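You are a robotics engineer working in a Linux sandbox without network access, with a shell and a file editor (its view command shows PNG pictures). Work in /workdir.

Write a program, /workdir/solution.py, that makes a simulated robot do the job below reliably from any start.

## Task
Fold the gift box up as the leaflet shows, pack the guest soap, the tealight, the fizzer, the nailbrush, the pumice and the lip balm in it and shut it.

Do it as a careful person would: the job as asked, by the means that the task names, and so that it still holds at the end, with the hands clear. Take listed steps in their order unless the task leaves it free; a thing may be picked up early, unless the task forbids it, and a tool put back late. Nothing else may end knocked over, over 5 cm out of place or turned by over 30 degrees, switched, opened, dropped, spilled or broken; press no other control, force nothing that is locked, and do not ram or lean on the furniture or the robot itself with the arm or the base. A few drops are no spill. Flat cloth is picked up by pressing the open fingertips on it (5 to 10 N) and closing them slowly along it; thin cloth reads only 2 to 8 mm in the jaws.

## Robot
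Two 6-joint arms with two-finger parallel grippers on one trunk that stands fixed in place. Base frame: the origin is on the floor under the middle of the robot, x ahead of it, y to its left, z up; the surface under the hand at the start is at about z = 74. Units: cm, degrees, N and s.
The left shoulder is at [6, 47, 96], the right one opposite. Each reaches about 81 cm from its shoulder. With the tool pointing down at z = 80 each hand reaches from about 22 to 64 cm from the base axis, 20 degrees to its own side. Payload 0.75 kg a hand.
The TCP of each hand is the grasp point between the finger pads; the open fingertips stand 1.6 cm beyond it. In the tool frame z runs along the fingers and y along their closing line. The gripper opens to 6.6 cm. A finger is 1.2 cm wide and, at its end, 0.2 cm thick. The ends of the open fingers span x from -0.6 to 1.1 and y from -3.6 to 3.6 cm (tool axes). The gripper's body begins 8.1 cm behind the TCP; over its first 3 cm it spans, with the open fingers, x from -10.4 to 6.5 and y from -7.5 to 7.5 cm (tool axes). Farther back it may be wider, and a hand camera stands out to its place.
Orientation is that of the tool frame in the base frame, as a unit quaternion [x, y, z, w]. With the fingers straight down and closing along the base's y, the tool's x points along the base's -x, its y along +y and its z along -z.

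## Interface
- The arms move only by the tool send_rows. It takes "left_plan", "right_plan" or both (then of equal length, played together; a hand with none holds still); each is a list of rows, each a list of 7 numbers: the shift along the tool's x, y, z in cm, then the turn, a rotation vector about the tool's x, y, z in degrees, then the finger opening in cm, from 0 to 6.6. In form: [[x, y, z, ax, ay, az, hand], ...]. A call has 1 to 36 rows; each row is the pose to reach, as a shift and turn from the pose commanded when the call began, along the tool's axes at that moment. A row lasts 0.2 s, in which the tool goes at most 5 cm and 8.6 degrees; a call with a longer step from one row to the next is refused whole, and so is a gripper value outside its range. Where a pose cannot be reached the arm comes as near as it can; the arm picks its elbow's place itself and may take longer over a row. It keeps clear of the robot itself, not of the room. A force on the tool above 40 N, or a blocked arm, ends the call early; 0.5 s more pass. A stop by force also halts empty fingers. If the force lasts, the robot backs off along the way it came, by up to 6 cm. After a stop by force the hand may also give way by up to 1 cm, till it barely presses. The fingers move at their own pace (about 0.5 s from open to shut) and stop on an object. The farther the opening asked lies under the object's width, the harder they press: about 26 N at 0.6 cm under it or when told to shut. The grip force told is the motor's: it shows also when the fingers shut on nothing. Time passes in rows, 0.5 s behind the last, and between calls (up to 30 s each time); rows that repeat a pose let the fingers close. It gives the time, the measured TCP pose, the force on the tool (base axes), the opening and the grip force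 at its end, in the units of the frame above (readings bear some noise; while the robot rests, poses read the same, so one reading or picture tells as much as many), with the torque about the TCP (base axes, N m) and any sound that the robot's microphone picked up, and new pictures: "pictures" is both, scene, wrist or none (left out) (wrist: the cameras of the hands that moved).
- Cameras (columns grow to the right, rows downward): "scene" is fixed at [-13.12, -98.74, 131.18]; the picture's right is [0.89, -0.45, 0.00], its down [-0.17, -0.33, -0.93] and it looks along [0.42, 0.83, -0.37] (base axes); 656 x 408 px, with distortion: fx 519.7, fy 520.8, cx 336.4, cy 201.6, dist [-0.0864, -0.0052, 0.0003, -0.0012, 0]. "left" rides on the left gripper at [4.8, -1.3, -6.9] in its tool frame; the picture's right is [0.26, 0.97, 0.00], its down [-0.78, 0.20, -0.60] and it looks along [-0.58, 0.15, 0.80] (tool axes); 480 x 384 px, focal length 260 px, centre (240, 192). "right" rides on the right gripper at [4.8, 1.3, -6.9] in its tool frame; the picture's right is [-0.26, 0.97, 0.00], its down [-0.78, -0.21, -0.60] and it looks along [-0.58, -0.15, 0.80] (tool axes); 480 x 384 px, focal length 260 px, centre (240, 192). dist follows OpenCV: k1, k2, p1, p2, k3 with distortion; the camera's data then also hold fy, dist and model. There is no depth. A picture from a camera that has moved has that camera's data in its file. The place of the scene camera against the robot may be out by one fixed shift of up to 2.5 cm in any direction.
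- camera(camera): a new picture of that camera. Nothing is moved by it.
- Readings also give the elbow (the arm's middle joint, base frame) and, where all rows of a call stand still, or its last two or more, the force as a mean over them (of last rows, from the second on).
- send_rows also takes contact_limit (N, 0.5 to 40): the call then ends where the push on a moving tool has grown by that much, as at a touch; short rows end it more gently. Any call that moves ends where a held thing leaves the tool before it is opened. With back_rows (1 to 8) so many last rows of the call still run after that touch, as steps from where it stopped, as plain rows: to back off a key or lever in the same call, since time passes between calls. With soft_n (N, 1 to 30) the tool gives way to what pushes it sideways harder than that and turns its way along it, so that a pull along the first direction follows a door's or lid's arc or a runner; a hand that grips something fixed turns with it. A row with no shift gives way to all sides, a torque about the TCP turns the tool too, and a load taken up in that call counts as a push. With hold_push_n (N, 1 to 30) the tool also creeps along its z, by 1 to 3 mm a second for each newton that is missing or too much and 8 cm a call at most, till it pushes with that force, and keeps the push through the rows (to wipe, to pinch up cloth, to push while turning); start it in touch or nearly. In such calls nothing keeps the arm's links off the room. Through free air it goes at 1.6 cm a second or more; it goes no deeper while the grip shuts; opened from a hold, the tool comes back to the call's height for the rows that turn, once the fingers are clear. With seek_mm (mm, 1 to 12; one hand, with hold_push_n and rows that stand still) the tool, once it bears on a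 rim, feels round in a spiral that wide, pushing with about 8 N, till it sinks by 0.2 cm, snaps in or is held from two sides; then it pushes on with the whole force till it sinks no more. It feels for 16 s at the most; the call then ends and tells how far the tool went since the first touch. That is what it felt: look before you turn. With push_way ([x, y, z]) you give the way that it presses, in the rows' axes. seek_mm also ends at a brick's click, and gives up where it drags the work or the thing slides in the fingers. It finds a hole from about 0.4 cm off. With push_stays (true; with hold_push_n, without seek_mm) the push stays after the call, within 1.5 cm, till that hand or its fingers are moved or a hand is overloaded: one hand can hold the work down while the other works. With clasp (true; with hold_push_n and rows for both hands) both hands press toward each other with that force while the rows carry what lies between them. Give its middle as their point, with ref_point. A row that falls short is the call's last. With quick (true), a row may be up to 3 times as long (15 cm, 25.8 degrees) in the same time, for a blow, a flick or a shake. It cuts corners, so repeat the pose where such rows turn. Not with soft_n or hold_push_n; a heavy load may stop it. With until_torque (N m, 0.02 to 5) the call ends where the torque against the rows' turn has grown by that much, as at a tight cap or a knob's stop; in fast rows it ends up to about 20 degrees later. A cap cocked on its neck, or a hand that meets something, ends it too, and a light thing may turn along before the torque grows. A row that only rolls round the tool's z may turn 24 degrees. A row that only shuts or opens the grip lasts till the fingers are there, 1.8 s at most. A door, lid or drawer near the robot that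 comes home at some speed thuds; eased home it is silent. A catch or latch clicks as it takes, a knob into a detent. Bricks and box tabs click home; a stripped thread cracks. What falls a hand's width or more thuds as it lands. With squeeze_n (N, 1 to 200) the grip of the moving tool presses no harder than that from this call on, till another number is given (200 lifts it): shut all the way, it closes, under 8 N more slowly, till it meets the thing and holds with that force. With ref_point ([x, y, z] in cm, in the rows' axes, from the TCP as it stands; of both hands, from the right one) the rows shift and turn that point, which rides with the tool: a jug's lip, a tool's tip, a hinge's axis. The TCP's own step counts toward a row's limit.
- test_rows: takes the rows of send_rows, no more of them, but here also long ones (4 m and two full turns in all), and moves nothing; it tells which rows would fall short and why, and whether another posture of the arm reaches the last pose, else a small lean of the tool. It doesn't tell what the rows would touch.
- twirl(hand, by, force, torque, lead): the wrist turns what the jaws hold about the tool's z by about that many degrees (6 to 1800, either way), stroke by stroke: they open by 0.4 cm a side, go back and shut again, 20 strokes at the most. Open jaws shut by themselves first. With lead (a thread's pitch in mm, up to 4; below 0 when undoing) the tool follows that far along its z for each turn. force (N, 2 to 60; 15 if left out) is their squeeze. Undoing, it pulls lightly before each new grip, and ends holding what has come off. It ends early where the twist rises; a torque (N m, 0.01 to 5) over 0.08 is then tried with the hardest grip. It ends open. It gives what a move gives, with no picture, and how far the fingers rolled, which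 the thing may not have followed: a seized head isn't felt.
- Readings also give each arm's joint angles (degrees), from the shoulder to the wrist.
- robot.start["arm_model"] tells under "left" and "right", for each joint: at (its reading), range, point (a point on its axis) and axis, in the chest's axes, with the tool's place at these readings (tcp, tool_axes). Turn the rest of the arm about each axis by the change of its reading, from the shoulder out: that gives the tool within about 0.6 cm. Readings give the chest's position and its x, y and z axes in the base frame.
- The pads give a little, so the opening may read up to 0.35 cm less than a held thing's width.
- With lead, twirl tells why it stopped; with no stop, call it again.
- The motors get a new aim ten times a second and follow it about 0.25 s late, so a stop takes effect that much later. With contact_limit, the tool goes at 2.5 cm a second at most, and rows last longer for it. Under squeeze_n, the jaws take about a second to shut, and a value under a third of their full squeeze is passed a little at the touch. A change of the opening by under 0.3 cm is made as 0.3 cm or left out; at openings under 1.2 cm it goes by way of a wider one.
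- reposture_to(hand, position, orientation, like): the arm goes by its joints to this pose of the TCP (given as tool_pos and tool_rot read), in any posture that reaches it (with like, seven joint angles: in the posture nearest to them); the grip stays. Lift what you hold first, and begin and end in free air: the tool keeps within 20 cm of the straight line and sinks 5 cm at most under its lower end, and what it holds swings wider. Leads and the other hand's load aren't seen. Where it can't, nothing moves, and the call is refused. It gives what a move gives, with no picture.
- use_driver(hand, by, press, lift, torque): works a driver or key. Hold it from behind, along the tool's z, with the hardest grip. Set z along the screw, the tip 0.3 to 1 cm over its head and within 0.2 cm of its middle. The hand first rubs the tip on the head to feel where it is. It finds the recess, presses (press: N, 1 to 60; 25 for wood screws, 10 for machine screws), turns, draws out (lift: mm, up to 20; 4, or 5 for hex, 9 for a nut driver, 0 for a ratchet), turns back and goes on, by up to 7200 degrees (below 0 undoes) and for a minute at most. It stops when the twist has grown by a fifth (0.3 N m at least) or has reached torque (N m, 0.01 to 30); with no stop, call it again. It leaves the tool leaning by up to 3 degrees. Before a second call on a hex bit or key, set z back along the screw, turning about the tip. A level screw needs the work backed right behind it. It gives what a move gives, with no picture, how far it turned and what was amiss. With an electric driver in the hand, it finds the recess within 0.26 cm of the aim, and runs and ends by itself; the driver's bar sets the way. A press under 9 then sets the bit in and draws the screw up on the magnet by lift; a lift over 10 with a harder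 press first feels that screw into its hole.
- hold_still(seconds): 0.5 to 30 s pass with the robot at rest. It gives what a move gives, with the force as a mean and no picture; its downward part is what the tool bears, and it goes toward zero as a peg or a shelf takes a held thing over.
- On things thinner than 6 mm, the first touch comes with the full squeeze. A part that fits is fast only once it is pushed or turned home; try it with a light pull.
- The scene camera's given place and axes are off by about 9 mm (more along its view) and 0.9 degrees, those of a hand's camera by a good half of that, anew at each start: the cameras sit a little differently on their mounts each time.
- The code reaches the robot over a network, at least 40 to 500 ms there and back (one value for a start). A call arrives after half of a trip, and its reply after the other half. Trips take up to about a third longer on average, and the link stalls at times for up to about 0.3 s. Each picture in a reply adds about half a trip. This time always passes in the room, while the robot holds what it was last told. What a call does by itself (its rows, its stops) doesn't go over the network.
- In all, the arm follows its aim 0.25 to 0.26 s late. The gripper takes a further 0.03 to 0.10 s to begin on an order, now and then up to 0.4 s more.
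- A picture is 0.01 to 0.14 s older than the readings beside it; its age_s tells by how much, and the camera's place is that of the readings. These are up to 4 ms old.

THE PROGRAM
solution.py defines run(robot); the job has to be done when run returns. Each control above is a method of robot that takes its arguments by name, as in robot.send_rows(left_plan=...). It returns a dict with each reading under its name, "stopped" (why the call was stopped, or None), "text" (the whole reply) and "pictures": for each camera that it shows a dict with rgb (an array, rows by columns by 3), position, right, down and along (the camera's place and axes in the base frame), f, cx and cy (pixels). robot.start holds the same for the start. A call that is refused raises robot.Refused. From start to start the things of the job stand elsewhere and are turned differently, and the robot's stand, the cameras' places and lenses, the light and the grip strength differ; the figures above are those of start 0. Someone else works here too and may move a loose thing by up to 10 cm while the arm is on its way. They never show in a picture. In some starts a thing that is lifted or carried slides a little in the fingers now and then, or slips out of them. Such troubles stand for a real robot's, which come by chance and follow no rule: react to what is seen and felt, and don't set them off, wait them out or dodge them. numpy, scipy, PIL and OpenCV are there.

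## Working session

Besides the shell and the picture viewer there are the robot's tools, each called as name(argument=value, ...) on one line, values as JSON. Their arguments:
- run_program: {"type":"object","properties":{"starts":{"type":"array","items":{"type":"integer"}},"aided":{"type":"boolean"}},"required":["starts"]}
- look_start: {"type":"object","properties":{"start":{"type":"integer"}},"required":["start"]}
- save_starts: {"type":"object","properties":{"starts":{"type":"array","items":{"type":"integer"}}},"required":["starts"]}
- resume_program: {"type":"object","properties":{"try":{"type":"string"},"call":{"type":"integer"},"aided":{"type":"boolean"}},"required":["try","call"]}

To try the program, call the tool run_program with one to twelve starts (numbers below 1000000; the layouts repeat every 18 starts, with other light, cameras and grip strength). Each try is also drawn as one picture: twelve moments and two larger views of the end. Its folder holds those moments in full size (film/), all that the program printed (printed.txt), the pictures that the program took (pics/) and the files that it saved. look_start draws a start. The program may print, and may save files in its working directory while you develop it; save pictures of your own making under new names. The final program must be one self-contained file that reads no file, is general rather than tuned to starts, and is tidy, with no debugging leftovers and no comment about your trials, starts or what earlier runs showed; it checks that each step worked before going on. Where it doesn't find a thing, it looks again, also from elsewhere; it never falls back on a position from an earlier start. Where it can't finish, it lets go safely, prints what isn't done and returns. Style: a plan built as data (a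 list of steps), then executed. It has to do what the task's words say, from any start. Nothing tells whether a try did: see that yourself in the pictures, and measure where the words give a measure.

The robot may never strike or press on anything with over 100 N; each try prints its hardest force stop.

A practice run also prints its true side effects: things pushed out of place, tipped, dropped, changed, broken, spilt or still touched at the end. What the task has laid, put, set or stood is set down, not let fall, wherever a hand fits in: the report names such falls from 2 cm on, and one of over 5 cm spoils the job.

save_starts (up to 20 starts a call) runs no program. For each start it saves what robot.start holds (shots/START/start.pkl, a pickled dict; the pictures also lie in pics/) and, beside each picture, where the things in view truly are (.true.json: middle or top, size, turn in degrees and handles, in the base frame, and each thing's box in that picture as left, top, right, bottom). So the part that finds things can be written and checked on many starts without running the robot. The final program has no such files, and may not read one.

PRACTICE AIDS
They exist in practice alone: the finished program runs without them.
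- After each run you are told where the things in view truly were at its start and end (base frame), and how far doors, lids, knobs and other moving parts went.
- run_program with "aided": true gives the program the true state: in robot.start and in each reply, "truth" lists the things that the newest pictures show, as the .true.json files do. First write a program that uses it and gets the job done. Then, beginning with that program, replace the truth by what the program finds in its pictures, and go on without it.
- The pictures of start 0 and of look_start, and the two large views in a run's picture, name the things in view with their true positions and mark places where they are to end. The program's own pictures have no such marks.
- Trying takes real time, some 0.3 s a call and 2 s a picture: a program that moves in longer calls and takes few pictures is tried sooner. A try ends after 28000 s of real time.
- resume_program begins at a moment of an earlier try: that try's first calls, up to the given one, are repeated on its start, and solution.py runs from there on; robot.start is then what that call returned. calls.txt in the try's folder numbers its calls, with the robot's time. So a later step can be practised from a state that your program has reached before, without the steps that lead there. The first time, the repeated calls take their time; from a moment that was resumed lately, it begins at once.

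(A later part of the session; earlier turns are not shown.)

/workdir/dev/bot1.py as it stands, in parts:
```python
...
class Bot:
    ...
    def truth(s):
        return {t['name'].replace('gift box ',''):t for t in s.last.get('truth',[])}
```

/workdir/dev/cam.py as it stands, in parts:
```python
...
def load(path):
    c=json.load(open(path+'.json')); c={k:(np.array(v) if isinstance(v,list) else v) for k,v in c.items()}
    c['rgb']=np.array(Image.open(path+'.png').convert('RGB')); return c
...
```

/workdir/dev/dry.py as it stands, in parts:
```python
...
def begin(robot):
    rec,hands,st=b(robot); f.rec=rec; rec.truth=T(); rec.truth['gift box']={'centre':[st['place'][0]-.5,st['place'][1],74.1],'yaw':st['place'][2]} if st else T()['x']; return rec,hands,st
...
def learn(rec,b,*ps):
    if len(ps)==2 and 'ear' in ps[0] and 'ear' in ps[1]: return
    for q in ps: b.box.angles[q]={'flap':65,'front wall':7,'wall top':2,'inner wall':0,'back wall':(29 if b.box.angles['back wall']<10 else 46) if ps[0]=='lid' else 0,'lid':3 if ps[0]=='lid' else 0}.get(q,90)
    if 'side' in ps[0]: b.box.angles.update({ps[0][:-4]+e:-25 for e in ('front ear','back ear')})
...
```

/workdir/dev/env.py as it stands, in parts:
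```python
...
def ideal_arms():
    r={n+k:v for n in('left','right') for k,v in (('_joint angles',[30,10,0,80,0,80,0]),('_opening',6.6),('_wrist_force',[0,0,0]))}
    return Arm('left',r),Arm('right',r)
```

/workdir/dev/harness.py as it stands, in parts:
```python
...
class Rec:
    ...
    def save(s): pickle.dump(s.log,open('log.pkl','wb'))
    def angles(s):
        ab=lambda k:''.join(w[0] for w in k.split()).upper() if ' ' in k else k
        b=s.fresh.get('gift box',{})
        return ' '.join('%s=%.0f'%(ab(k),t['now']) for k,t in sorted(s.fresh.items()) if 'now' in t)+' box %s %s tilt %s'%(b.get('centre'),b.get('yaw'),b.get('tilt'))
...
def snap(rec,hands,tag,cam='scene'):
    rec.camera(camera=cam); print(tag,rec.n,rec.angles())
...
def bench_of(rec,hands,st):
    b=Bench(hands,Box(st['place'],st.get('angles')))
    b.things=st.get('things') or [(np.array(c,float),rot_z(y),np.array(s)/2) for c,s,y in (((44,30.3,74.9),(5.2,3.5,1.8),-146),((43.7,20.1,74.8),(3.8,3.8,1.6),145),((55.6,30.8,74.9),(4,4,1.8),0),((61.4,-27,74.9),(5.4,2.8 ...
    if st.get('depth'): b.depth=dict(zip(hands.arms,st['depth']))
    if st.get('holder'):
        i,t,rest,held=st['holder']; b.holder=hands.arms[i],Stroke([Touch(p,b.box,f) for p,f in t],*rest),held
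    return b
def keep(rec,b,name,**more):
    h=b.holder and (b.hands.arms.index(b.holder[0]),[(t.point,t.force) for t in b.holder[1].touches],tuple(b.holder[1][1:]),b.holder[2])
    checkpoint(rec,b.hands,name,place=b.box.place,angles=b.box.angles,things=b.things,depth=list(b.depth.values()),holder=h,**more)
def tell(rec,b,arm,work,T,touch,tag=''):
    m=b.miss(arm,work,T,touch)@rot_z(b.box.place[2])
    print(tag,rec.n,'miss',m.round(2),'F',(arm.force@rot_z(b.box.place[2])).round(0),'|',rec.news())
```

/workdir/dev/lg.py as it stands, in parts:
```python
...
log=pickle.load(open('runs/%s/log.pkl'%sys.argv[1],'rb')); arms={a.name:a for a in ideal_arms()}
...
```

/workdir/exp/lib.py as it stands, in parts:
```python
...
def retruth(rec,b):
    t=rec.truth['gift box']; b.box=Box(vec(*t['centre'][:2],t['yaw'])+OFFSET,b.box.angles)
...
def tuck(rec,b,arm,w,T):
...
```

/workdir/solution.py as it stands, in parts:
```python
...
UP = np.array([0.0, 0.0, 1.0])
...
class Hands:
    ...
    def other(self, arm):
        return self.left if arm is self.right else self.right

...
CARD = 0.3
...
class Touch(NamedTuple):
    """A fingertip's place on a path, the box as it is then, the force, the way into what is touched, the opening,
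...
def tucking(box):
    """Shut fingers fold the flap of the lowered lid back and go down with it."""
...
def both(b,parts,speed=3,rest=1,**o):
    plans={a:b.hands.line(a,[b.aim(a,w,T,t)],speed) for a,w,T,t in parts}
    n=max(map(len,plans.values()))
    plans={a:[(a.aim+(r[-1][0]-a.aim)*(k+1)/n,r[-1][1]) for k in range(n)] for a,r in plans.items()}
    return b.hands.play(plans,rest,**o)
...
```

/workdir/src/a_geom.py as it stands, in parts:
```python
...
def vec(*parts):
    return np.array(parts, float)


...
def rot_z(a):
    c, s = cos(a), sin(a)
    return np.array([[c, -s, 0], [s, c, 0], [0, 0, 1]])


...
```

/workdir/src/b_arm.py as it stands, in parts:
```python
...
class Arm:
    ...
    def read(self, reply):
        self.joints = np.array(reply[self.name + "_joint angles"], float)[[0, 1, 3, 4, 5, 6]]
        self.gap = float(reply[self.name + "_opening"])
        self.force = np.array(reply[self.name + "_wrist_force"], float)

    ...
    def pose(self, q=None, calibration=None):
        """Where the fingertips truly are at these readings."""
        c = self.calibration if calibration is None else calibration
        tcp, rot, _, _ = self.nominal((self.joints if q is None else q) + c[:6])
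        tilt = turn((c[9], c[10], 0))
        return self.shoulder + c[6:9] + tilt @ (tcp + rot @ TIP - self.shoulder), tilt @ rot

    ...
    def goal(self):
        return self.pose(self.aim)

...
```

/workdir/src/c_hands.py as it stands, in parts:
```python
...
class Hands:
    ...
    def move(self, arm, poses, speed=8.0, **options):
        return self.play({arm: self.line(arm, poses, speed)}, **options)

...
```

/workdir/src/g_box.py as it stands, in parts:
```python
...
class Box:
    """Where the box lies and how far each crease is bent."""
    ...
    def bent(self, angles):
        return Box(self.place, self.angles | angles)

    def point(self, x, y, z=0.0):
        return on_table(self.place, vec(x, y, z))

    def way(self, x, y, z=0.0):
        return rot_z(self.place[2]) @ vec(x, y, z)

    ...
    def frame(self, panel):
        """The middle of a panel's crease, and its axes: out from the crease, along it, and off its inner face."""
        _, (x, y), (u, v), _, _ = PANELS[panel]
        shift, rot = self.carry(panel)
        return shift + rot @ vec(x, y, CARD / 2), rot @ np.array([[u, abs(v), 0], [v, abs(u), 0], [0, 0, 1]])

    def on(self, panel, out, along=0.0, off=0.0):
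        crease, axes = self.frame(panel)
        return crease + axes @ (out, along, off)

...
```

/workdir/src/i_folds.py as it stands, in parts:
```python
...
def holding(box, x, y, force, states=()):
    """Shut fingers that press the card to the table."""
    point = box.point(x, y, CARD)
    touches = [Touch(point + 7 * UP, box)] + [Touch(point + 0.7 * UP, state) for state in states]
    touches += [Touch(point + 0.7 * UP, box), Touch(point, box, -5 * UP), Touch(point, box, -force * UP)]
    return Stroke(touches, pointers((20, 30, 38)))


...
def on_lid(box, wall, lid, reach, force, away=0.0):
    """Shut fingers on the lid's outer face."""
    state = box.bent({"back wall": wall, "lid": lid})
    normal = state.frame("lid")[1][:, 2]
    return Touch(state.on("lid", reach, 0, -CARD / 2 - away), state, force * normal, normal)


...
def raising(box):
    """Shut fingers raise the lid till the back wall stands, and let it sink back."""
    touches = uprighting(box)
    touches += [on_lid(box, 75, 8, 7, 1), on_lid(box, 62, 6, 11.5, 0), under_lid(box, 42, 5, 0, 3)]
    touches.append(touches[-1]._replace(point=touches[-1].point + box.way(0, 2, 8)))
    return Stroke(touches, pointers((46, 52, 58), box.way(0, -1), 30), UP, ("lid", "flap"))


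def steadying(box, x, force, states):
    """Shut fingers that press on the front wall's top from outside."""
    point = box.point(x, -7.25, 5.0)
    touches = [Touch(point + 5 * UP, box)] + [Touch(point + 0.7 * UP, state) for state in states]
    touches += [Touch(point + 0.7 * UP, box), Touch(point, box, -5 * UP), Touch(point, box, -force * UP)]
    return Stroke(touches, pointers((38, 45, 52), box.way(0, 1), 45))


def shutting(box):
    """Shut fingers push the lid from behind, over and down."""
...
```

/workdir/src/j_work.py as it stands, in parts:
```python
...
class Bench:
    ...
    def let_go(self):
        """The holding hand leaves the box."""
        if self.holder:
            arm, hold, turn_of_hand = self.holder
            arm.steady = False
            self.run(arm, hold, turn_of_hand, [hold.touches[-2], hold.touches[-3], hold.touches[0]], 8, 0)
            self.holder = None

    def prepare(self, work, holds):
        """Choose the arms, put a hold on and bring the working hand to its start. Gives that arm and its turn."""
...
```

View /workdir/runs/051_start2/film.png

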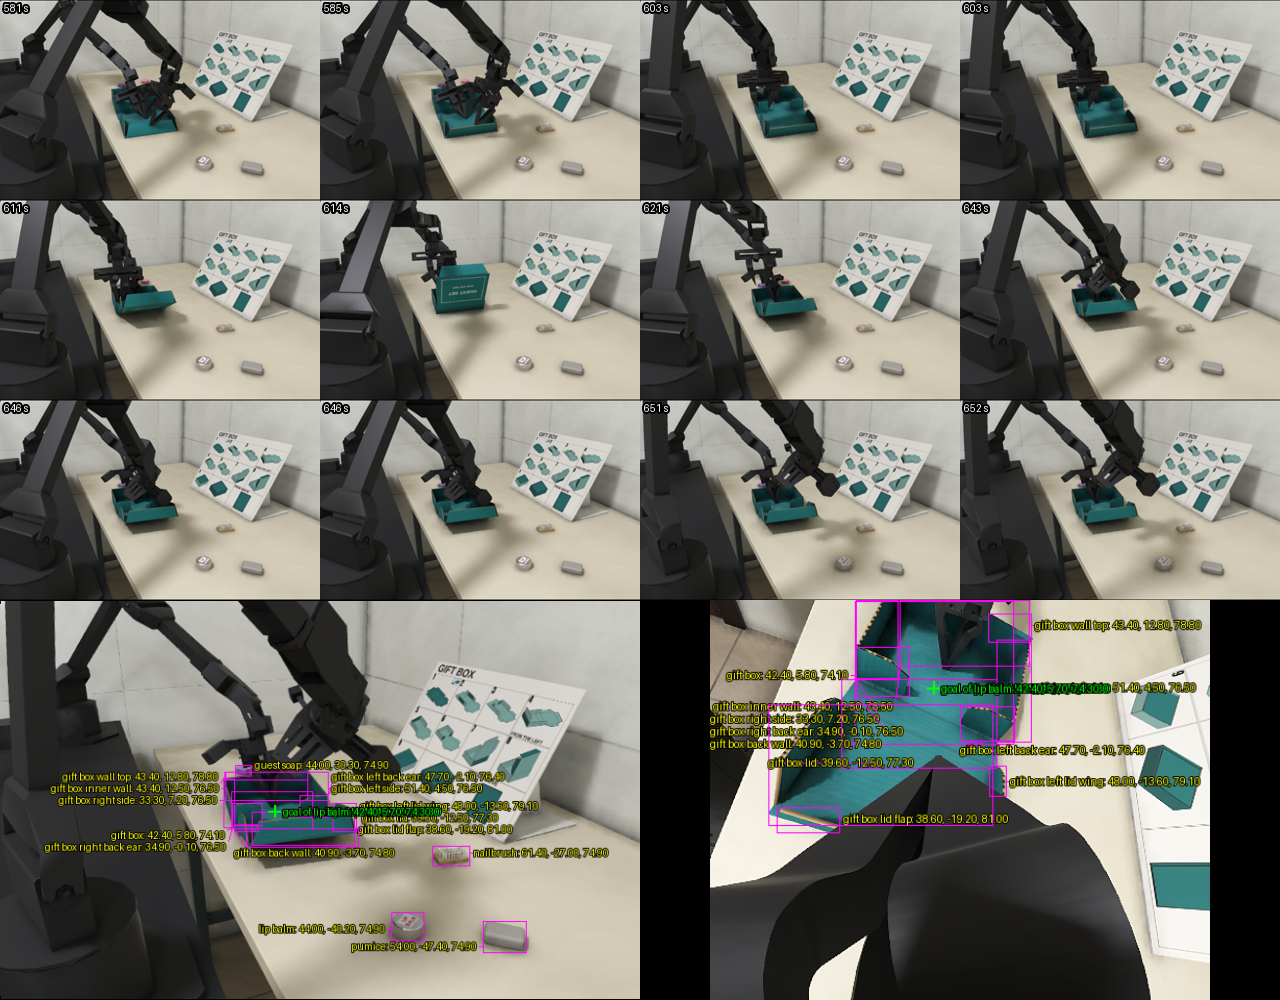

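```bash
cd /workdir; ls runs/051_start2 runs/051_start2/pics | head -40; cat dev/crop.py; cat dev/dry.py; cat dev/build.py
```

```text
runs/051_start2:
calls.txt
ck_hoisted.pkl
ck_raised.pkl
film
film.png
log.pkl
pics
printed.txt
solution.py

runs/051_start2/pics:
270_scene.json
270_scene.png
277_scene.json
277_scene.png
280_left.json
280_left.png
280_right.json
280_right.png
280_scene.json
280_scene.png
281_left.json
281_left.png
281_right.json
281_right.png
281_scene.json
281_scene.png
284_right.json
284_right.png
284_scene.json
284_scene.png
291_scene.json
291_scene.png
292_scene.json
292_scene.png
293_left.json
293_left.png
293_right.json
293_right.png
# crop.py cols scale x0 y0 x1 y1 files -> v/a.png
import sys,os
from PIL import Image,ImageDraw
c,sc=int(sys.argv[1]),float(sys.argv[2]); b=tuple(map(int,sys.argv[3:7])); fs=sys.argv[7:]
w,h=int((b[2]-b[0])*sc),int((b[3]-b[1])*sc)
W=Image.new('RGB',(w*min(c,len(fs)),h*((len(fs)+c-1)//c)))
for k,f in enumerate(fs):
    i=Image.open(f).convert('RGB').crop(b).resize((w,h),Image.LANCZOS); ImageDraw.Draw(i).text((2,2),os.path.basename(f),fill=(255,0,255)); W.paste(i,(w*(k%c),h*(k//c)))
W.save('/workdir/v/a.png')
# dry run of solution.py on an ideal robot (catches exceptions, prints joint margins)
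import runpy,collections,os,numpy as np,io,contextlib,traceback
os.makedirs('/tmp/dry',exist_ok=True); os.chdir('/tmp/dry')
g=runpy.run_path('/workdir/solution.py'); G=g['run'].__globals__
class T(dict):
    def __missing__(s,k): return {'now':90.0 if 'side' in k else 92.0 if 'ear' in k or 'wing' in k or 'flap' in k else 45.0,'centre':[40,-6.9,74.1],'yaw':172.0}
class Fake:
    Refused=ValueError
    def __init__(s): s.rec=None; s.rows=0; s.start=s.reply(); s.worst=[]
    def reply(s,**k):
        r={'stopped':None,'text':'','time':s.rows*0.2,'pictures':{}}
        for i,n in enumerate(('left','right')):
            q=s.rec.hands.arms[i].aim if s.rec and s.rec.hands else np.array([30,10,80,0,80,0.])
            r[n+'_joint angles']=np.insert(q,2,0); r[n+'_opening']=s.rec.hands.arms[i].opening if s.rec and s.rec.hands else 6.6; r[n+'_wrist_force']=[0,0,0]; r[n+'_finger_force']=0
        return r
    def send_rows(s,**k):
        s.rows+=len(k.get('left_plan') or k['right_plan'])+3
        return s.reply()
    def __getattr__(s,k): return s.reply
f=Fake(); b=G['begin']
def begin(robot):
    rec,hands,st=b(robot); f.rec=rec; rec.truth=T(); rec.truth['gift box']={'centre':[st['place'][0]-.5,st['place'][1],74.1],'yaw':st['place'][2]} if st else T()['x']; return rec,hands,st
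G['begin']=begin; G['retruth']=G['truth_place']=lambda *a,**k:None
def learn(rec,b,*ps):
    if len(ps)==2 and 'ear' in ps[0] and 'ear' in ps[1]: return
    for q in ps: b.box.angles[q]={'flap':65,'front wall':7,'wall top':2,'inner wall':0,'back wall':(29 if b.box.angles['back wall']<10 else 46) if ps[0]=='lid' else 0,'lid':3 if ps[0]=='lid' else 0}.get(q,90)
    if 'side' in ps[0]: b.box.angles.update({ps[0][:-4]+e:-25 for e in ('front ear','back ear')})
G['learn']=learn
o=G['Arm'].order; seen={}
def order(self,q):
    seen.setdefault(self.name,[]).append(q); return o(self,q)
G['Arm'].order=order
buf=io.StringIO()
try:
    with contextlib.redirect_stdout(buf): g['run'](f)
    print('dry ok, %.0f s'%(f.rows*0.2))
except Exception: print(traceback.format_exc()[-500:])
print(' | '.join(l for l in buf.getvalue().split('\n') if l.startswith(('cast','plan'))))
for n,q in seen.items():
    q=np.array(q); print(n,'min',q.min(0).round(),'max',q.max(0).round(),'step',np.abs(np.diff(q,axis=0)).max(0).round() if len(q)>1 else '')
# usage: build.py experiment.py [run checkpoint]
import sys,glob,base64,zlib,pickle
src=''.join(open(f).read() for f in sorted(glob.glob('/workdir/src/*.py')))
state=''
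if len(sys.argv)>2:
    raw=open(f'/workdir/runs/{sys.argv[2]}/ck_{sys.argv[3]}.pkl','rb').read(); state=base64.b64encode(zlib.compress(raw)).decode()
    print('resume call',pickle.loads(raw)['n'])
out=src+'\nSTATE=%r\n'%state+open('/workdir/dev/harness.py').read()+open('/workdir/exp/lib.py').read()+open(sys.argv[1]).read()
compile(out,'solution.py','exec'); open('/workdir/solution.py','w').write(out)
```

```bash
cd /workdir; cat > exp/e30.py <<'E'
def run(robot):
    rec,hands,st=begin(robot); b=bench_of(rec,hands,st)
    try:
        b.box.angles.update({'back wall':23,'lid':-1})
        w=raising(b.box); t=w.touches
        arm,T=b.prepare(w,[holding(b.box,0,y,18) for y in (0,-2,2)])
        b.run(arm,w,T,t[1:-7],pictures='both'); tell(rec,b,arm,w,T,t[-8],'raise')
        b.run(arm,w,T,t[-7:-4],pictures='both'); tell(rec,b,arm,w,T,t[-5],'raise')
        b.run(arm,w,T,t[-4:],8,pictures='both'); print('free',rec.news(),[k for k in rec.fresh]); learn(rec,b,'lid','back wall','flap'); retruth(rec,b)
        if 'back wall' not in rec.fresh: b.box.angles['back wall']=45
        keep(rec,b,'raised'); assert b.box.angles['back wall']>30
        b.let_go(); b.hands.move(hands.left,[(hands.left.goal[0]+b.box.way(0,-8,3),hands.left.goal[1])])
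        w=shutting(b.box); t=w.touches
        arm,T=b.prepare(w,[steadying(b.box,x,18,[s.box for s in t[-9:-6]]) for x in (0,)])
        b.run(arm,w,T,t[1:-6],4,pictures='scene'); tell(rec,b,arm,w,T,t[-7],'over'); retruth(rec,b); w=shutting(b.box)
        keep(rec,b,'over',T=T)
        tuck(rec,b,arm,w,T); keep(rec,b,'tucked',T=T)
        e=on_lid(b.box,88,92,12,10)
        b.run(arm,w,T,[on_lid(b.box,88,92,12,0,5),e],3,pictures='scene'); tell(rec,b,arm,w,T,e,'pressed')
        b.run(arm,w,T,[on_lid(b.box,88,92,12,0,12)],5); rec.hold_still(seconds=5); snap(rec,hands,'end')
    finally: rec.save()
E
python dev/build.py exp/e30.py 051_start2 hoisted && python dev/dry.py
```

```text
resume call 228
dry ok, 84 s
cast 0.78 right hold 0 lean 58 | cast 0.68 right hold 0 lean 52
left min [  24.   26.   85.   15.   33. -147.] max [47. 46. 99. 54. 50. 61.] step [ 2.  2.  2.  2.  2. 11.]
right min [   9.   -5.   64.    0.   30. -143.] max [ 51.  56. 131. 102.  80.  23.] step [ 4.  5.  4.  9.  3. 12.]
```

resume_program(try="051_start2", call=228, aided=true)

```text
start 2: the program ran to its end; ended at 727 s after 33 calls; force stops 0; side effects: gift box flap is still touched; picture: runs/052_start2/film.png
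truly, at the start (base frame, cm): gift box middle [44.0, -4.9, 74.1], turned 172.0 degrees; guest soap middle [44.0, 30.3, 74.9], turned -146.0 degrees; gift box inside top [44.0, -5.1, 74.3], turned 172.0 degrees; tealight middle [43.7, 20.1, 74.8], turned 145.0 degrees; fizzer middle [55.6, 30.8, 74.9], turned -121.0 degrees; nailbrush middle [61.4, -27.0, 74.9], turned 167.0 degrees; pumice middle [54.0, -47.4, 74.9], turned -47.0 degrees; lip balm middle [44.0, -40.2, 74.9], turned 29.0 degrees; gift box right front ear middle [34.0, 6.6, 74.1], turned to -0.0 degrees (shut 90.0, open 0.0); gift box inner wall middle [46.1, 10.0, 74.1], turned to 0.0 degrees (shut 90.0, open 0.0); gift box wall top middle [45.8, 7.4, 74.1], turned to -0.0 degrees (shut 90.0, open 0.0); gift box front wall middle [45.4, 4.8, 74.1], turned to -0.0 degrees (shut 90.0, open 0.0); gift box right back ear middle [31.3, -12.9, 74.1], turned to 0.0 degrees (shut 90.0, open 0.0); gift box right side middle [32.6, -3.3, 74.1], turned to 0.0 degrees (shut 90.0, open 0.0); gift box right lid wing middle [30.9, -22.6, 74.1], turned to 0.0 degrees (shut 90.0, open 0.0); gift box back wall middle [42.7, -14.6, 74.1], turned to -0.0 degrees (shut 90.0, open 0.0)
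truly, at the end (base frame, cm): gift box middle [44.4, 18.3, 74.1], turned 175.0 degrees; nailbrush middle [61.4, -27.0, 74.9], turned 167.0 degrees; pumice middle [54.0, -47.4, 74.9], turned -47.0 degrees; lip balm middle [44.0, -40.2, 74.9], turned 29.0 degrees; gift box lid middle [43.9, 12.6, 84.2], turned to 59.4 degrees (shut 90.0, open 0.0); gift box lid flap middle [44.4, 18.0, 91.0], turned to 23.8 degrees (shut 90.0, open 0.0); gift box right lid wing middle [35.4, 15.0, 83.4], turned to 89.6 degrees (shut 90.0, open 0.0); gift box left lid wing middle [52.6, 13.5, 83.4], turned to 96.4 degrees (shut 90.0, open 0.0); gift box inner wall middle [45.0, 25.0, 76.5], turned to 85.4 degrees (shut 90.0, open 0.0); gift box back wall middle [43.7, 9.9, 76.3], turned to 63.8 degrees (shut 90.0, open 0.0); gift box right side middle [35.3, 19.1, 76.5], turned to 90.1 degrees (shut 90.0, open 0.0); gift box right back ear middle [37.4, 12.0, 76.5], turned to 92.2 degrees (shut 90.0, open 0.0); gift box left back ear middle [50.2, 10.8, 76.4], turned to 91.5 degrees (shut 90.0, open 0.0); leaflet middle [83.0, -5.5, 87.3], turned -90.0 degrees
truly, parts that move: gift box right front ear turns from 90 (shut) to 0 (open) degrees: -0 at the start, -0 to 89.6 on the way, 89.6 at the end; gift box inner wall turns from 90 (shut) to 0 (open) degrees: 0 at the start, 0 to 85.4 on the way, 85.4 at the end; gift box wall top turns from 90 (shut) to 0 (open) degrees: -0 at the start, -0 to 93.9 on the way, 93.7 at the end; gift box front wall turns from 90 (shut) to 0 (open) degrees: -0 at the start, -0 to 89.4 on the way, 89.4 at the end; gift box right back ear turns from 90 (shut) to 0 (open) degrees: 0 at the start, 0 to 92.7 on the way, 92.2 at the end; gift box right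 side turns from 90 (shut) to 0 (open) degrees: 0 at the start, 0 to 90.1 on the way, 90.1 at the end; gift box right lid wing turns from 90 (shut) to 0 (open) degrees: 0 at the start, 0 to 96.2 on the way, 89.6 at the end; gift box back wall turns from 90 (shut) to 0 (open) degrees: -0 at the start, -0.1 to 90.6 on the way, 63.8 at the end
cast 0.78 right hold 0 lean 58
raise 235 miss [ 0.25 -0.19  0.09] F [5. 7. 3.] | BW=60 IW=85 LBE=92 lid=24 LF=70 RBE=93 RLW=90 RS=90 box= [42.7, 6.2, 74.1] 174.0 tilt 0
raise 236 miss [ 0.23 -0.01 -0.15] F [ 7. 14.  7.] | BW=91 lid=21 LF=71
free BW=40 LS=92 lid=12 WT=94 ['gift box', 'guest soap', 'inside', 'nailbrush', 'pumice', 'lip balm', 'inner wall', 'wall top', 'right side', 'lid flap', 'right back ear', 'back wall', 'left side', 'left back ear', 'lid', 'right lid wing']
checkpoint raised call 237 t 652.6
cast 0.62 right hold 0 lean 46
over 246 miss [ 0.32  0.14 -0.66] F [ 8. 11.  4.] | BW=91 lid=64 box= [42.8, 6.1, 74.1] 174.0 tilt 0
checkpoint over call 246 t 684.5
left off 247 miss [ 0.51 -0.19 -0.47] F [6. 8. 4.] | lid=63 LF=70 box= [42.8, 6.3, 74.1] 174.0 tilt 0
lowered 248 miss [ 0.45 -0.16 -0.47] F [5. 7. 6.] | lid=69
touch 249 miss [ 0.1   0.   -0.24] F [ 9. -7.  3.] | BW=90 lid=73 box= [42.8, 6.1, 74.1] 173.0 tilt 0
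   R [ 0.44 -0.12 -0.66] tuck 3 250 miss [ 0.08  0.02 -0.29] F [  8. -10.   3.] | BW=86 LBE=91 lid=78 RBE=90 box= [42.8, 6.0, 74.1] 173.0 tilt 0
   R [ 1.33 -0.5  -1.13] tuck 4 251 miss [ 1.37  1.96 -0.06] F [ 9. -4.  3.] | BW=90 LBE=90 lid=81 LF=64 box= [41.8, 5.5, 74.1] 173.0 tilt 0
   R [ 1.67 -0.73 -1.13] tuck 5 252 miss [1.71 2.46 0.23] F [ 8. -5.  2.] | lid=80 box= [41.6, 5.7, 74.1] 173.0 tilt 0
   R [ 1.67 -0.7  -0.92] tuck 6 253 miss [1.51 2.15 0.22] F [-2.  2.  4.] | BW=91 lid=84 LF=48 box= [41.5, 5.8, 74.1] 173.0 tilt 0
   R [ 1.6  -0.61 -0.88] tuck 7 254 miss [1.48 2.37 0.54] F [-1.  1.  8.] | BW=90 lid=88 LF=11 box= [41.6, 5.9, 74.1] 173.0 tilt 0
left away 255 miss [ 1.64 -0.69 -0.93] F [ 5.  6. 12.] | BW=91 LF=6
pressed 256 miss [ 1.16 -0.85  0.2 ] F [ 8.  7. 26.] | LF=-2 box= [42.0, 6.2, 74.1] 173.0 tilt 0
free BW=69 LBE=89 lid=59 LF=20 RBE=89 box= [43.3, 8.7, 74.1] 173.0 tilt 0
checkpoint tucked call 257 t 710.5
pressed 258 miss [-0.52 -0.38  1.88] F [ 8. 13. 24.] | BW=67 LBE=92 lid=60 LF=21 RBE=92 box= [44.5, 18.2, 74.1] 175.0 tilt 0
end 261 BW=64 IW=85 LBE=92 LS=92 lid=59 LF=24 RBE=92 RLW=90 RS=90 WT=94 box [44.4, 18.3, 74.1] 175.0 tilt 0
```

```bash
cd /workdir; ls runs/052_start2/pics | grep png | tr '\n' ' '; f=$(ls runs/052_start2/pics/*_scene.png | tail -16 | head -12); python dev/crop.py 4 1.6 190 110 400 290 $f
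```

```text
286_right.png 286_scene.png 293_left.png 293_right.png 293_scene.png 294_left.png 294_right.png 294_scene.png 295_left.png 295_right.png 295_scene.png 304_scene.png 305_scene.png 306_scene.png 307_scene.png 308_scene.png 309_scene.png 310_scene.png 311_scene.png 312_scene.png 313_scene.png 314_scene.png 315_scene.png 316_scene.png 319_scene.png 
```

View /workdir/v/a.png

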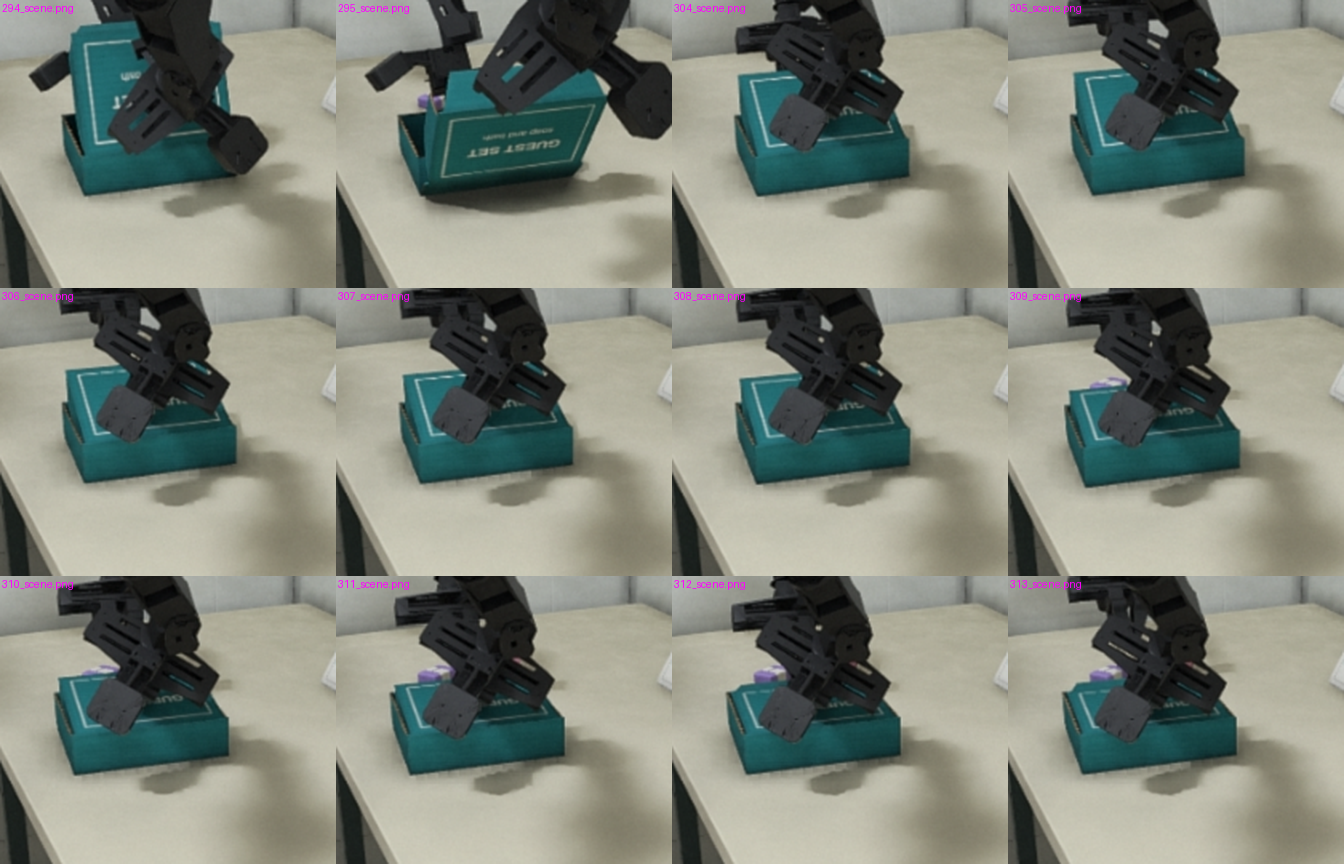

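```bash
cd /workdir; cat dev/env.py dev/lg.py; cat > /tmp/q.py <<'E'
import pickle,numpy as np,sys
sys.path.insert(0,'/workdir/dev')
from env import *
np.set_printoptions(suppress=True,precision=2,linewidth=200)
L=pickle.load(open('/workdir/runs/052_start2/log.pkl','rb'))
st=pickle.load(open('/workdir/runs/052_start2/ck_over.pkl','rb'))
A=ideal_arms()
for a,d in zip(A,st['arms']): a.__dict__.update(d)
for e in L:
    if 246<=e['n']<=253:
        r=e['reply']; T={t['name'].replace('gift box ',''):t for t in r.get('truth',[])}
        g=T['gift box']; b=Box(vec(*g['centre'][:2],g['yaw'])+(0.5,0.05,0.6)); R=rot_z(b.place[2])
        out=[]
        for a in A:
            a.read(r); out.append((a.pose()[0]-b.point(0,0))@R); out.append((a.pose(e['arms'][a.name]['aim'])[0]-b.point(0,0))@R)
        print(e['n'],*out,{k:T[k]['now'] for k in ('back wall','lid','lid flap') if k in T})
        if 'lid flap' in T and 'back wall' in T:
            s=b.bent({'back wall':T['back wall']['now'],'lid':T['lid']['now'],'flap':T['lid flap']['now']}); c,ax=s.frame('flap'); print('    left on flap',(A[0].pose()[0]-c)@ax,'crease',(c-b.point(0,0))@R, 'true mid',(vec(*T['lid flap']['centre'])+(0.5,0.05,0)-b.point(0,0))@R,'model mid',(s.on('flap',1.95)-b.point(0,0))@R)
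print(A[0].pose()[1].T@R)
E
python /tmp/q.py
```

```text
import sys,glob,pickle
exec(''.join(open(f).read() for f in sorted(glob.glob('/workdir/src/*.py'))))
np.set_printoptions(suppress=True, linewidth=200, precision=2)
def ideal_arms():
    r={n+k:v for n in('left','right') for k,v in (('_joint angles',[30,10,0,80,0,80,0]),('_opening',6.6),('_wrist_force',[0,0,0]))}
    return Arm('left',r),Arm('right',r)
# lg.py run arm first last : tip pose, dq, drag per call
exec(open('/workdir/dev/env.py').read())
log=pickle.load(open('runs/%s/log.pkl'%sys.argv[1],'rb')); arms={a.name:a for a in ideal_arms()}
for name in sys.argv[2].split(','):
  a=arms[name]
  for e in log:
    if int(sys.argv[3])<=e['n']<=int(sys.argv[4]) and e['call']=='send_rows':
        d=e['arms'][name]; a.calibration=d['cal']; a.read(e['reply'])
        print(name[0],e['n'],'t%.1f'%e['reply']['time'],'tip',a.pose()[0].round(2),'q',a.joints.round(1),'dq',(a.joints-d['aim']).round(1),'drag',d['drag'].round(1),'F',a.force.round(0))
246 [ 0.23 -7.27  5.42] [ 1.45 -7.53  3.28] [0.43 2.56 7.65] [0.92 2.21 7.57] {'back wall': 90.6, 'lid': 64.0, 'lid flap': 70.8}
    left on flap [5.33 0.23 2.19] crease [ 0.   -5.09 10.75] true mid [ 0.   -6.43  9.4 ] model mid [ 0.   -6.46  9.37]
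247 [  0.11 -10.31   8.54] [ -0.02 -10.3    8.52] [0.49 2.52 7.85] [0.91 2.41 7.57] {'back wall': 90.6, 'lid': 62.7, 'lid flap': 70.1}
    left on flap [ 5.6   0.11 -1.87] crease [ 0.   -4.95 11.04] true mid [-0.1  -6.34  9.7 ] model mid [ 0.   -6.37  9.7 ]
248 [  0.11 -10.31   8.54] [ -0.02 -10.3    8.52] [0.43 2.28 7.27] [0.83 2.33 6.73] {'back wall': 90.6, 'lid': 69.2, 'lid flap': 70.1}
    left on flap [ 3.86  0.11 -2.94] crease [ 0.   -5.57  9.6 ] true mid [-0.06 -6.84  8.2 ] model mid [ 0.   -6.83  8.11]
249 [ 0.22 -6.7   8.72] [ 0.52 -6.23  8.81] [0.41 2.09 7.12] [0.81 2.15 6.73] {'back wall': 89.7, 'lid': 72.8, 'lid flap': 70.1}
    left on flap [ 0.82  0.22 -0.62] crease [-0.   -5.71  8.99] true mid [-0.03 -6.95  7.5 ] model mid [ 0.   -6.89  7.44]
250 [ 0.2  -6.41  8.35] [ 1.03 -5.25  8.5 ] [0.42 2.03 7.08] [1.07 1.87 6.79] {'back wall': 85.7, 'lid': 78.4, 'lid flap': 70.1}
    left on flap [ 0.74  0.2  -0.6 ] crease [ 0.   -5.49  8.6 ] true mid [-0.06 -6.65  7.  ] model mid [ 0.   -6.63  7.02]
251 [ 0.51 -4.71  8.38] [ 0.48 -4.89  8.44] [0.37 1.06 6.6 ] [0.95 1.05 6.17] {'back wall': 89.5, 'lid': 81.0, 'lid flap': 64.1}
    left on flap [-1.86  0.51  0.43] crease [-0.   -6.14  7.12] true mid [-0.09 -7.26  5.6 ] model mid [-0.   -7.27  5.53]
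252 [ 0.62 -3.66  8.53] [ 0.62 -3.7   8.55] [0.5  1.01 6.6 ] [0.98 1.05 6.23] {'back wall': 90.1, 'lid': 80.1, 'lid flap': 64.0}
    left on flap [-2.56  0.62  1.26] crease [ 0.   -6.18  7.19] true mid [ 0.02 -7.34  5.6 ] model mid [ 0.   -7.32  5.61]
253 [ 0.32 -4.4   6.92] [ 0.29 -4.37  6.98] [0.39 0.85 6.2 ] [0.85 1.13 5.09] {'back wall': 90.6, 'lid': 84.0, 'lid flap': 47.9}
    left on flap [-1.97  0.32  0.74] crease [ 0.   -6.36  6.14] true mid [-0.14 -7.76  4.9 ] model mid [-0.   -7.8   4.82]
[[ 0.02  0.78  0.62]
 [ 1.   -0.03 -0.  ]
 [ 0.02  0.62 -0.78]]
```

```bash
cd /workdir; cat > exp/e31.py <<'E'
def run(robot):
    rec,hands,st=begin(robot); b=bench_of(rec,hands,st); T=st['T']; arm=hands.right
    try:
        w=shutting(b.box); other,hold,held=b.holder
        other.steady=False; b.holder=None; u=tucking(b.box)
        b.run(other,hold,held,[hold.touches[-3],u[0]._replace(point=u[0].point+0.5*UP)],6,pictures='scene')
        def now(): return [rec.truth[k]['now'] for k in ('back wall','lid','lid flap')]
        def at(wall,lid,flap,d,force,away=0):
            s=b.box.bent({'back wall':wall,'lid':lid,'flap':flap}); n=s.frame('flap')[1][:,2]
            return Touch(s.on('flap',d,0,-CARD/2-away),s,force*n,n)
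        def rep(tag):
            s=b.box.bent(dict(zip(('back wall','lid','flap'),now()))); c,ax=s.frame('flap')
            print(tag,rec.n,now(),'on flap',((other.pose()[0]-c)@ax).round(2),'tip',((other.pose()[0]-b.box.point(0,0))@rot_z(b.box.place[2])).round(2),rec.news().split('box')[-1])
        W,L,F=now()
        b.run(other,hold,held,[at(W,L,F,3,0,1.2),at(W,L,F,3,0)],4,pictures='scene'); rep('touch')
        for f in (80,90,100,108,112):
            retruth(rec,b); W,L,F=now()
            b.run(other,hold,held,[at(W,L,f,3,0.1*(f-66))],3,pictures='scene'); rep('flap %d'%f)
        assert now()[2]>98
        keep(rec,b,'bent',T=T)
        for l,f,d in ((70,110,2.6),(75,107,2.2),(79,104,1.6)):
            retruth(rec,b)
            r=on_lid(b.box,90,l,6,7)
            both(b,[(arm,w,T,r),(other,hold,held,at(90,l,f,d,4))],pictures='scene'); rep('down %d'%l)
        keep(rec,b,'entered',T=T)
        b.run(other,hold,held,u[8:],5,pictures='scene'); rep('away')
        for l,F in ((85,12),(92,20)):
            b.run(arm,w,T,[on_lid(b.box,90,l,6,F)],3,pictures='scene'); rep('press')
        keep(rec,b,'pressed',T=T)
        for a,F in ((0,6),(0.3,0),(1,0),(3,0)):
            b.run(arm,w,T,[on_lid(b.box,90,90,6,F,a)],2,pictures='scene'); rep('off')
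    finally: rec.save()
E
python dev/build.py exp/e31.py 052_start2 over && sed -i 's/dummy//' /dev/null; python - <<'E'
print(open('/workdir/solution.py').read().count('\n'))
E
```

```text
resume call 246
1334sed: couldn't edit /dev/null: not a regular file
```

resume_program(try="052_start2", call=246, aided=true)

```text
start 2: the program ran to its end; ended at 719 s after 17 calls; force stops 0; side effects: none; picture: runs/053_start2/film.png
truly, at the start (base frame, cm): gift box middle [44.0, -4.9, 74.1], turned 172.0 degrees; guest soap middle [44.0, 30.3, 74.9], turned -146.0 degrees; gift box inside top [44.0, -5.1, 74.3], turned 172.0 degrees; tealight middle [43.7, 20.1, 74.8], turned 145.0 degrees; fizzer middle [55.6, 30.8, 74.9], turned -121.0 degrees; nailbrush middle [61.4, -27.0, 74.9], turned 167.0 degrees; pumice middle [54.0, -47.4, 74.9], turned -47.0 degrees; lip balm middle [44.0, -40.2, 74.9], turned 29.0 degrees; gift box right front ear middle [34.0, 6.6, 74.1], turned to -0.0 degrees (shut 90.0, open 0.0); gift box inner wall middle [46.1, 10.0, 74.1], turned to 0.0 degrees (shut 90.0, open 0.0); gift box wall top middle [45.8, 7.4, 74.1], turned to -0.0 degrees (shut 90.0, open 0.0); gift box front wall middle [45.4, 4.8, 74.1], turned to -0.0 degrees (shut 90.0, open 0.0); gift box right back ear middle [31.3, -12.9, 74.1], turned to 0.0 degrees (shut 90.0, open 0.0); gift box right side middle [32.6, -3.3, 74.1], turned to 0.0 degrees (shut 90.0, open 0.0); gift box right lid wing middle [30.9, -22.6, 74.1], turned to 0.0 degrees (shut 90.0, open 0.0); gift box back wall middle [42.7, -14.6, 74.1], turned to -0.0 degrees (shut 90.0, open 0.0)
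truly, at the end (base frame, cm): gift box middle [43.1, 6.0, 74.1], turned 173.0 degrees; guest soap middle [44.0, 30.3, 74.9], turned -146.0 degrees; gift box inside top [43.1, 5.8, 74.3], turned 173.0 degrees; tealight middle [43.7, 20.1, 74.8], turned 145.0 degrees; nailbrush middle [61.4, -27.0, 74.9], turned 167.0 degrees; pumice middle [54.0, -47.4, 74.9], turned -47.0 degrees; lip balm middle [44.0, -40.2, 74.9], turned 29.0 degrees; gift box lid middle [43.0, 5.3, 78.6], turned to 94.7 degrees (shut 90.0, open 0.0); gift box wall top middle [44.0, 13.0, 78.8], turned to 93.7 degrees (shut 90.0, open 0.0); gift box front wall middle [44.0, 13.4, 76.5], turned to 89.4 degrees (shut 90.0, open 0.0); gift box back wall middle [42.2, -1.5, 76.5], turned to 87.5 degrees (shut 90.0, open 0.0); gift box inner wall middle [43.9, 12.6, 76.5], turned to 85.4 degrees (shut 90.0, open 0.0); gift box lid flap middle [43.9, 12.2, 76.4], turned to 85.0 degrees (shut 90.0, open 0.0); gift box right back ear middle [35.8, -0.3, 76.5], turned to 90.1 degrees (shut 90.0, open 0.0); gift box left back ear middle [48.6, -1.8, 76.4], turned to 89.5 degrees (shut 90.0, open 0.0); gift box right lid wing middle [34.4, 6.6, 76.8], turned to 90.2 degrees (shut 90.0, open 0.0)
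truly, parts that move: gift box right front ear turns from 90 (shut) to 0 (open) degrees: -0 at the start, -0 to -0 on the way, -0 at the end; gift box inner wall turns from 90 (shut) to 0 (open) degrees: 0 at the start, 0 to 85.4 on the way, 85.4 at the end; gift box wall top turns from 90 (shut) to 0 (open) degrees: -0 at the start, -0 to 93.8 on the way, 93.7 at the end; gift box front wall turns from 90 (shut) to 0 (open) degrees: -0 at the start, -0 to 90.5 on the way, 89.4 at the end; gift box right back ear turns from 90 (shut) to 0 (open) degrees: 0 at the start, 0 to 92.7 on the way, 90.1 at the end; gift box right side turns from 90 (shut) to 0 (open) degrees: 0 at the start, 0 to 90.1 on the way, 90.1 at the end; gift box right lid wing turns from 90 (shut) to 0 (open) degrees: 0 at the start, 0 to 90.2 on the way, 90.2 at the end; gift box back wall turns from 90 (shut) to 0 (open) degrees: -0 at the start, -0 to 90.6 on the way, 87.5 at the end
touch 248 [90.6, 63.1, 76.3] on flap [ 2.75 -0.04 -0.77] tip [-0.04 -7.35  9.33] = [42.8, 6.3, 74.1] 174.0 tilt 0
flap 80 249 [90.5, 64.2, 82.8] on flap [ 2.52 -0.09 -0.58] tip [-0.09 -6.93  8.93] = [42.7, 6.2, 74.1] 174.0 tilt 0
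flap 90 250 [90.5, 65.5, 92.5] on flap [ 2.4  -0.1  -0.55] tip [-0.1  -6.61  8.41] = [42.6, 6.0, 74.1] 174.0 tilt 0
flap 100 251 [90.4, 65.6, 110.0] on flap [ 2.83  0.2  -0.75] tip [ 0.2  -6.16  7.68] LF=110
flap 108 252 [90.5, 65.5, 119.5] on flap [ 2.83  0.26 -0.74] tip [ 0.26 -5.69  7.56] LF=120
flap 112 253 [90.5, 65.4, 124.9] on flap [ 2.88  0.26 -0.73] tip [ 0.26 -5.39  7.5 ] lid=65 LF=125
checkpoint bent call 253 t 697.8
down 70 254 [90.6, 73.1, 129.5] on flap [ 1.62  0.16 -0.69] tip [ 0.16 -5.86  6.95] = [42.7, 6.0, 74.1] 174.0 tilt 0
down 75 255 [90.6, 77.7, 128.7] on flap [ 1.32  0.3  -0.77] tip [ 0.3  -6.22  6.11] = [42.9, 6.1, 74.1] 173.0 tilt 0
down 79 256 [90.5, 81.8, 120.1] on flap [ 0.76  0.2  -0.73] tip [ 0.2  -6.67  5.71] = [43.1, 6.1, 74.1] 173.0 tilt 0
checkpoint entered call 256 t 702.8
away 257 [87.3, 91.1, 88.2] on flap [-2.99  0.41 -4.51] tip [  0.41 -10.47   8.48] = [43.1, 6.0, 74.1] 173.0 tilt 0
press 258 [87.9, 94.9, 84.8] on flap [-4.17  0.48 -4.47] tip [  0.48 -10.47   8.52] BW=88 LLW=96 lid=95 LF=85
press 259 [90.6, 92.2, 88.1] on flap [-4.42  0.48 -4.  ] tip [  0.48 -10.47   8.52] BW=91 lid=92 LF=88
checkpoint pressed call 259 t 709.4
off 260 [88.0, 94.7, 85.1] on flap [-4.2   0.47 -4.53] tip [  0.47 -10.55   8.55] BW=88 lid=95 LF=85
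off 261 [87.5, 94.7, 85.0] on flap [-4.03  0.48 -4.6 ] tip [  0.48 -10.55   8.55] 
off 262 [87.5, 94.7, 85.0] on flap [-4.09  0.46 -4.62] tip [  0.46 -10.57   8.62] 
off 263 [87.5, 94.7, 85.0] on flap [-4.04  0.52 -4.63] tip [  0.52 -10.58   8.57]
```

```bash
cd /workdir; ls runs/053_start2 runs/053_start2/pics | tr '\n' ' '; cat runs/053_start2/printed.txt | tail -20; f=$(ls runs/053_start2/pics/*_scene.png | tail -12); python dev/crop.py 4 1.6 190 110 400 290 $f
```

```text
runs/053_start2: calls.txt ck_bent.pkl ck_entered.pkl ck_pressed.pkl film film.png log.pkl pics printed.txt solution.py  runs/053_start2/pics: 307_scene.json 307_scene.png 308_scene.json 308_scene.png 309_scene.json 309_scene.png 310_scene.json 310_scene.png 311_scene.json 311_scene.png 312_scene.json 312_scene.png 313_scene.json 313_scene.png 314_scene.json 314_scene.png 315_scene.json 315_scene.png 316_scene.json 316_scene.png 317_scene.json 317_scene.png 318_scene.json 318_scene.png 319_scene.json 319_scene.png 320_scene.json 320_scene.png 321_scene.json 321_scene.png 322_scene.json 322_scene.png 323_scene.json 323_scene.png 324_scene.json 324_scene.png touch 248 [90.6, 63.1, 76.3] on flap [ 2.75 -0.04 -0.77] tip [-0.04 -7.35  9.33] = [42.8, 6.3, 74.1] 174.0 tilt 0
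flap 80 249 [90.5, 64.2, 82.8] on flap [ 2.52 -0.09 -0.58] tip [-0.09 -6.93  8.93] = [42.7, 6.2, 74.1] 174.0 tilt 0
flap 90 250 [90.5, 65.5, 92.5] on flap [ 2.4  -0.1  -0.55] tip [-0.1  -6.61  8.41] = [42.6, 6.0, 74.1] 174.0 tilt 0
flap 100 251 [90.4, 65.6, 110.0] on flap [ 2.83  0.2  -0.75] tip [ 0.2  -6.16  7.68] LF=110
flap 108 252 [90.5, 65.5, 119.5] on flap [ 2.83  0.26 -0.74] tip [ 0.26 -5.69  7.56] LF=120
flap 112 253 [90.5, 65.4, 124.9] on flap [ 2.88  0.26 -0.73] tip [ 0.26 -5.39  7.5 ] lid=65 LF=125
checkpoint bent call 253 t 697.8
down 70 254 [90.6, 73.1, 129.5] on flap [ 1.62  0.16 -0.69] tip [ 0.16 -5.86  6.95] = [42.7, 6.0, 74.1] 174.0 tilt 0
down 75 255 [90.6, 77.7, 128.7] on flap [ 1.32  0.3  -0.77] tip [ 0.3  -6.22  6.11] = [42.9, 6.1, 74.1] 173.0 tilt 0
down 79 256 [90.5, 81.8, 120.1] on flap [ 0.76  0.2  -0.73] tip [ 0.2  -6.67  5.71] = [43.1, 6.1, 74.1] 173.0 tilt 0
checkpoint entered call 256 t 702.8
away 257 [87.3, 91.1, 88.2] on flap [-2.99  0.41 -4.51] tip [  0.41 -10.47   8.48] = [43.1, 6.0, 74.1] 173.0 tilt 0
press 258 [87.9, 94.9, 84.8] on flap [-4.17  0.48 -4.47] tip [  0.48 -10.47   8.52] BW=88 LLW=96 lid=95 LF=85
press 259 [90.6, 92.2, 88.1] on flap [-4.42  0.48 -4.  ] tip [  0.48 -10.47   8.52] BW=91 lid=92 LF=88
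checkpoint pressed call 259 t 709.4
off 260 [88.0, 94.7, 85.1] on flap [-4.2   0.47 -4.53] tip [  0.47 -10.55   8.55] BW=88 lid=95 LF=85
off 261 [87.5, 94.7, 85.0] on flap [-4.03  0.48 -4.6 ] tip [  0.48 -10.55   8.55] 
off 262 [87.5, 94.7, 85.0] on flap [-4.09  0.46 -4.62] tip [  0.46 -10.57   8.62] 
off 263 [87.5, 94.7, 85.0] on flap [-4.04  0.52 -4.63] tip [  0.52 -10.58   8.57] 
```

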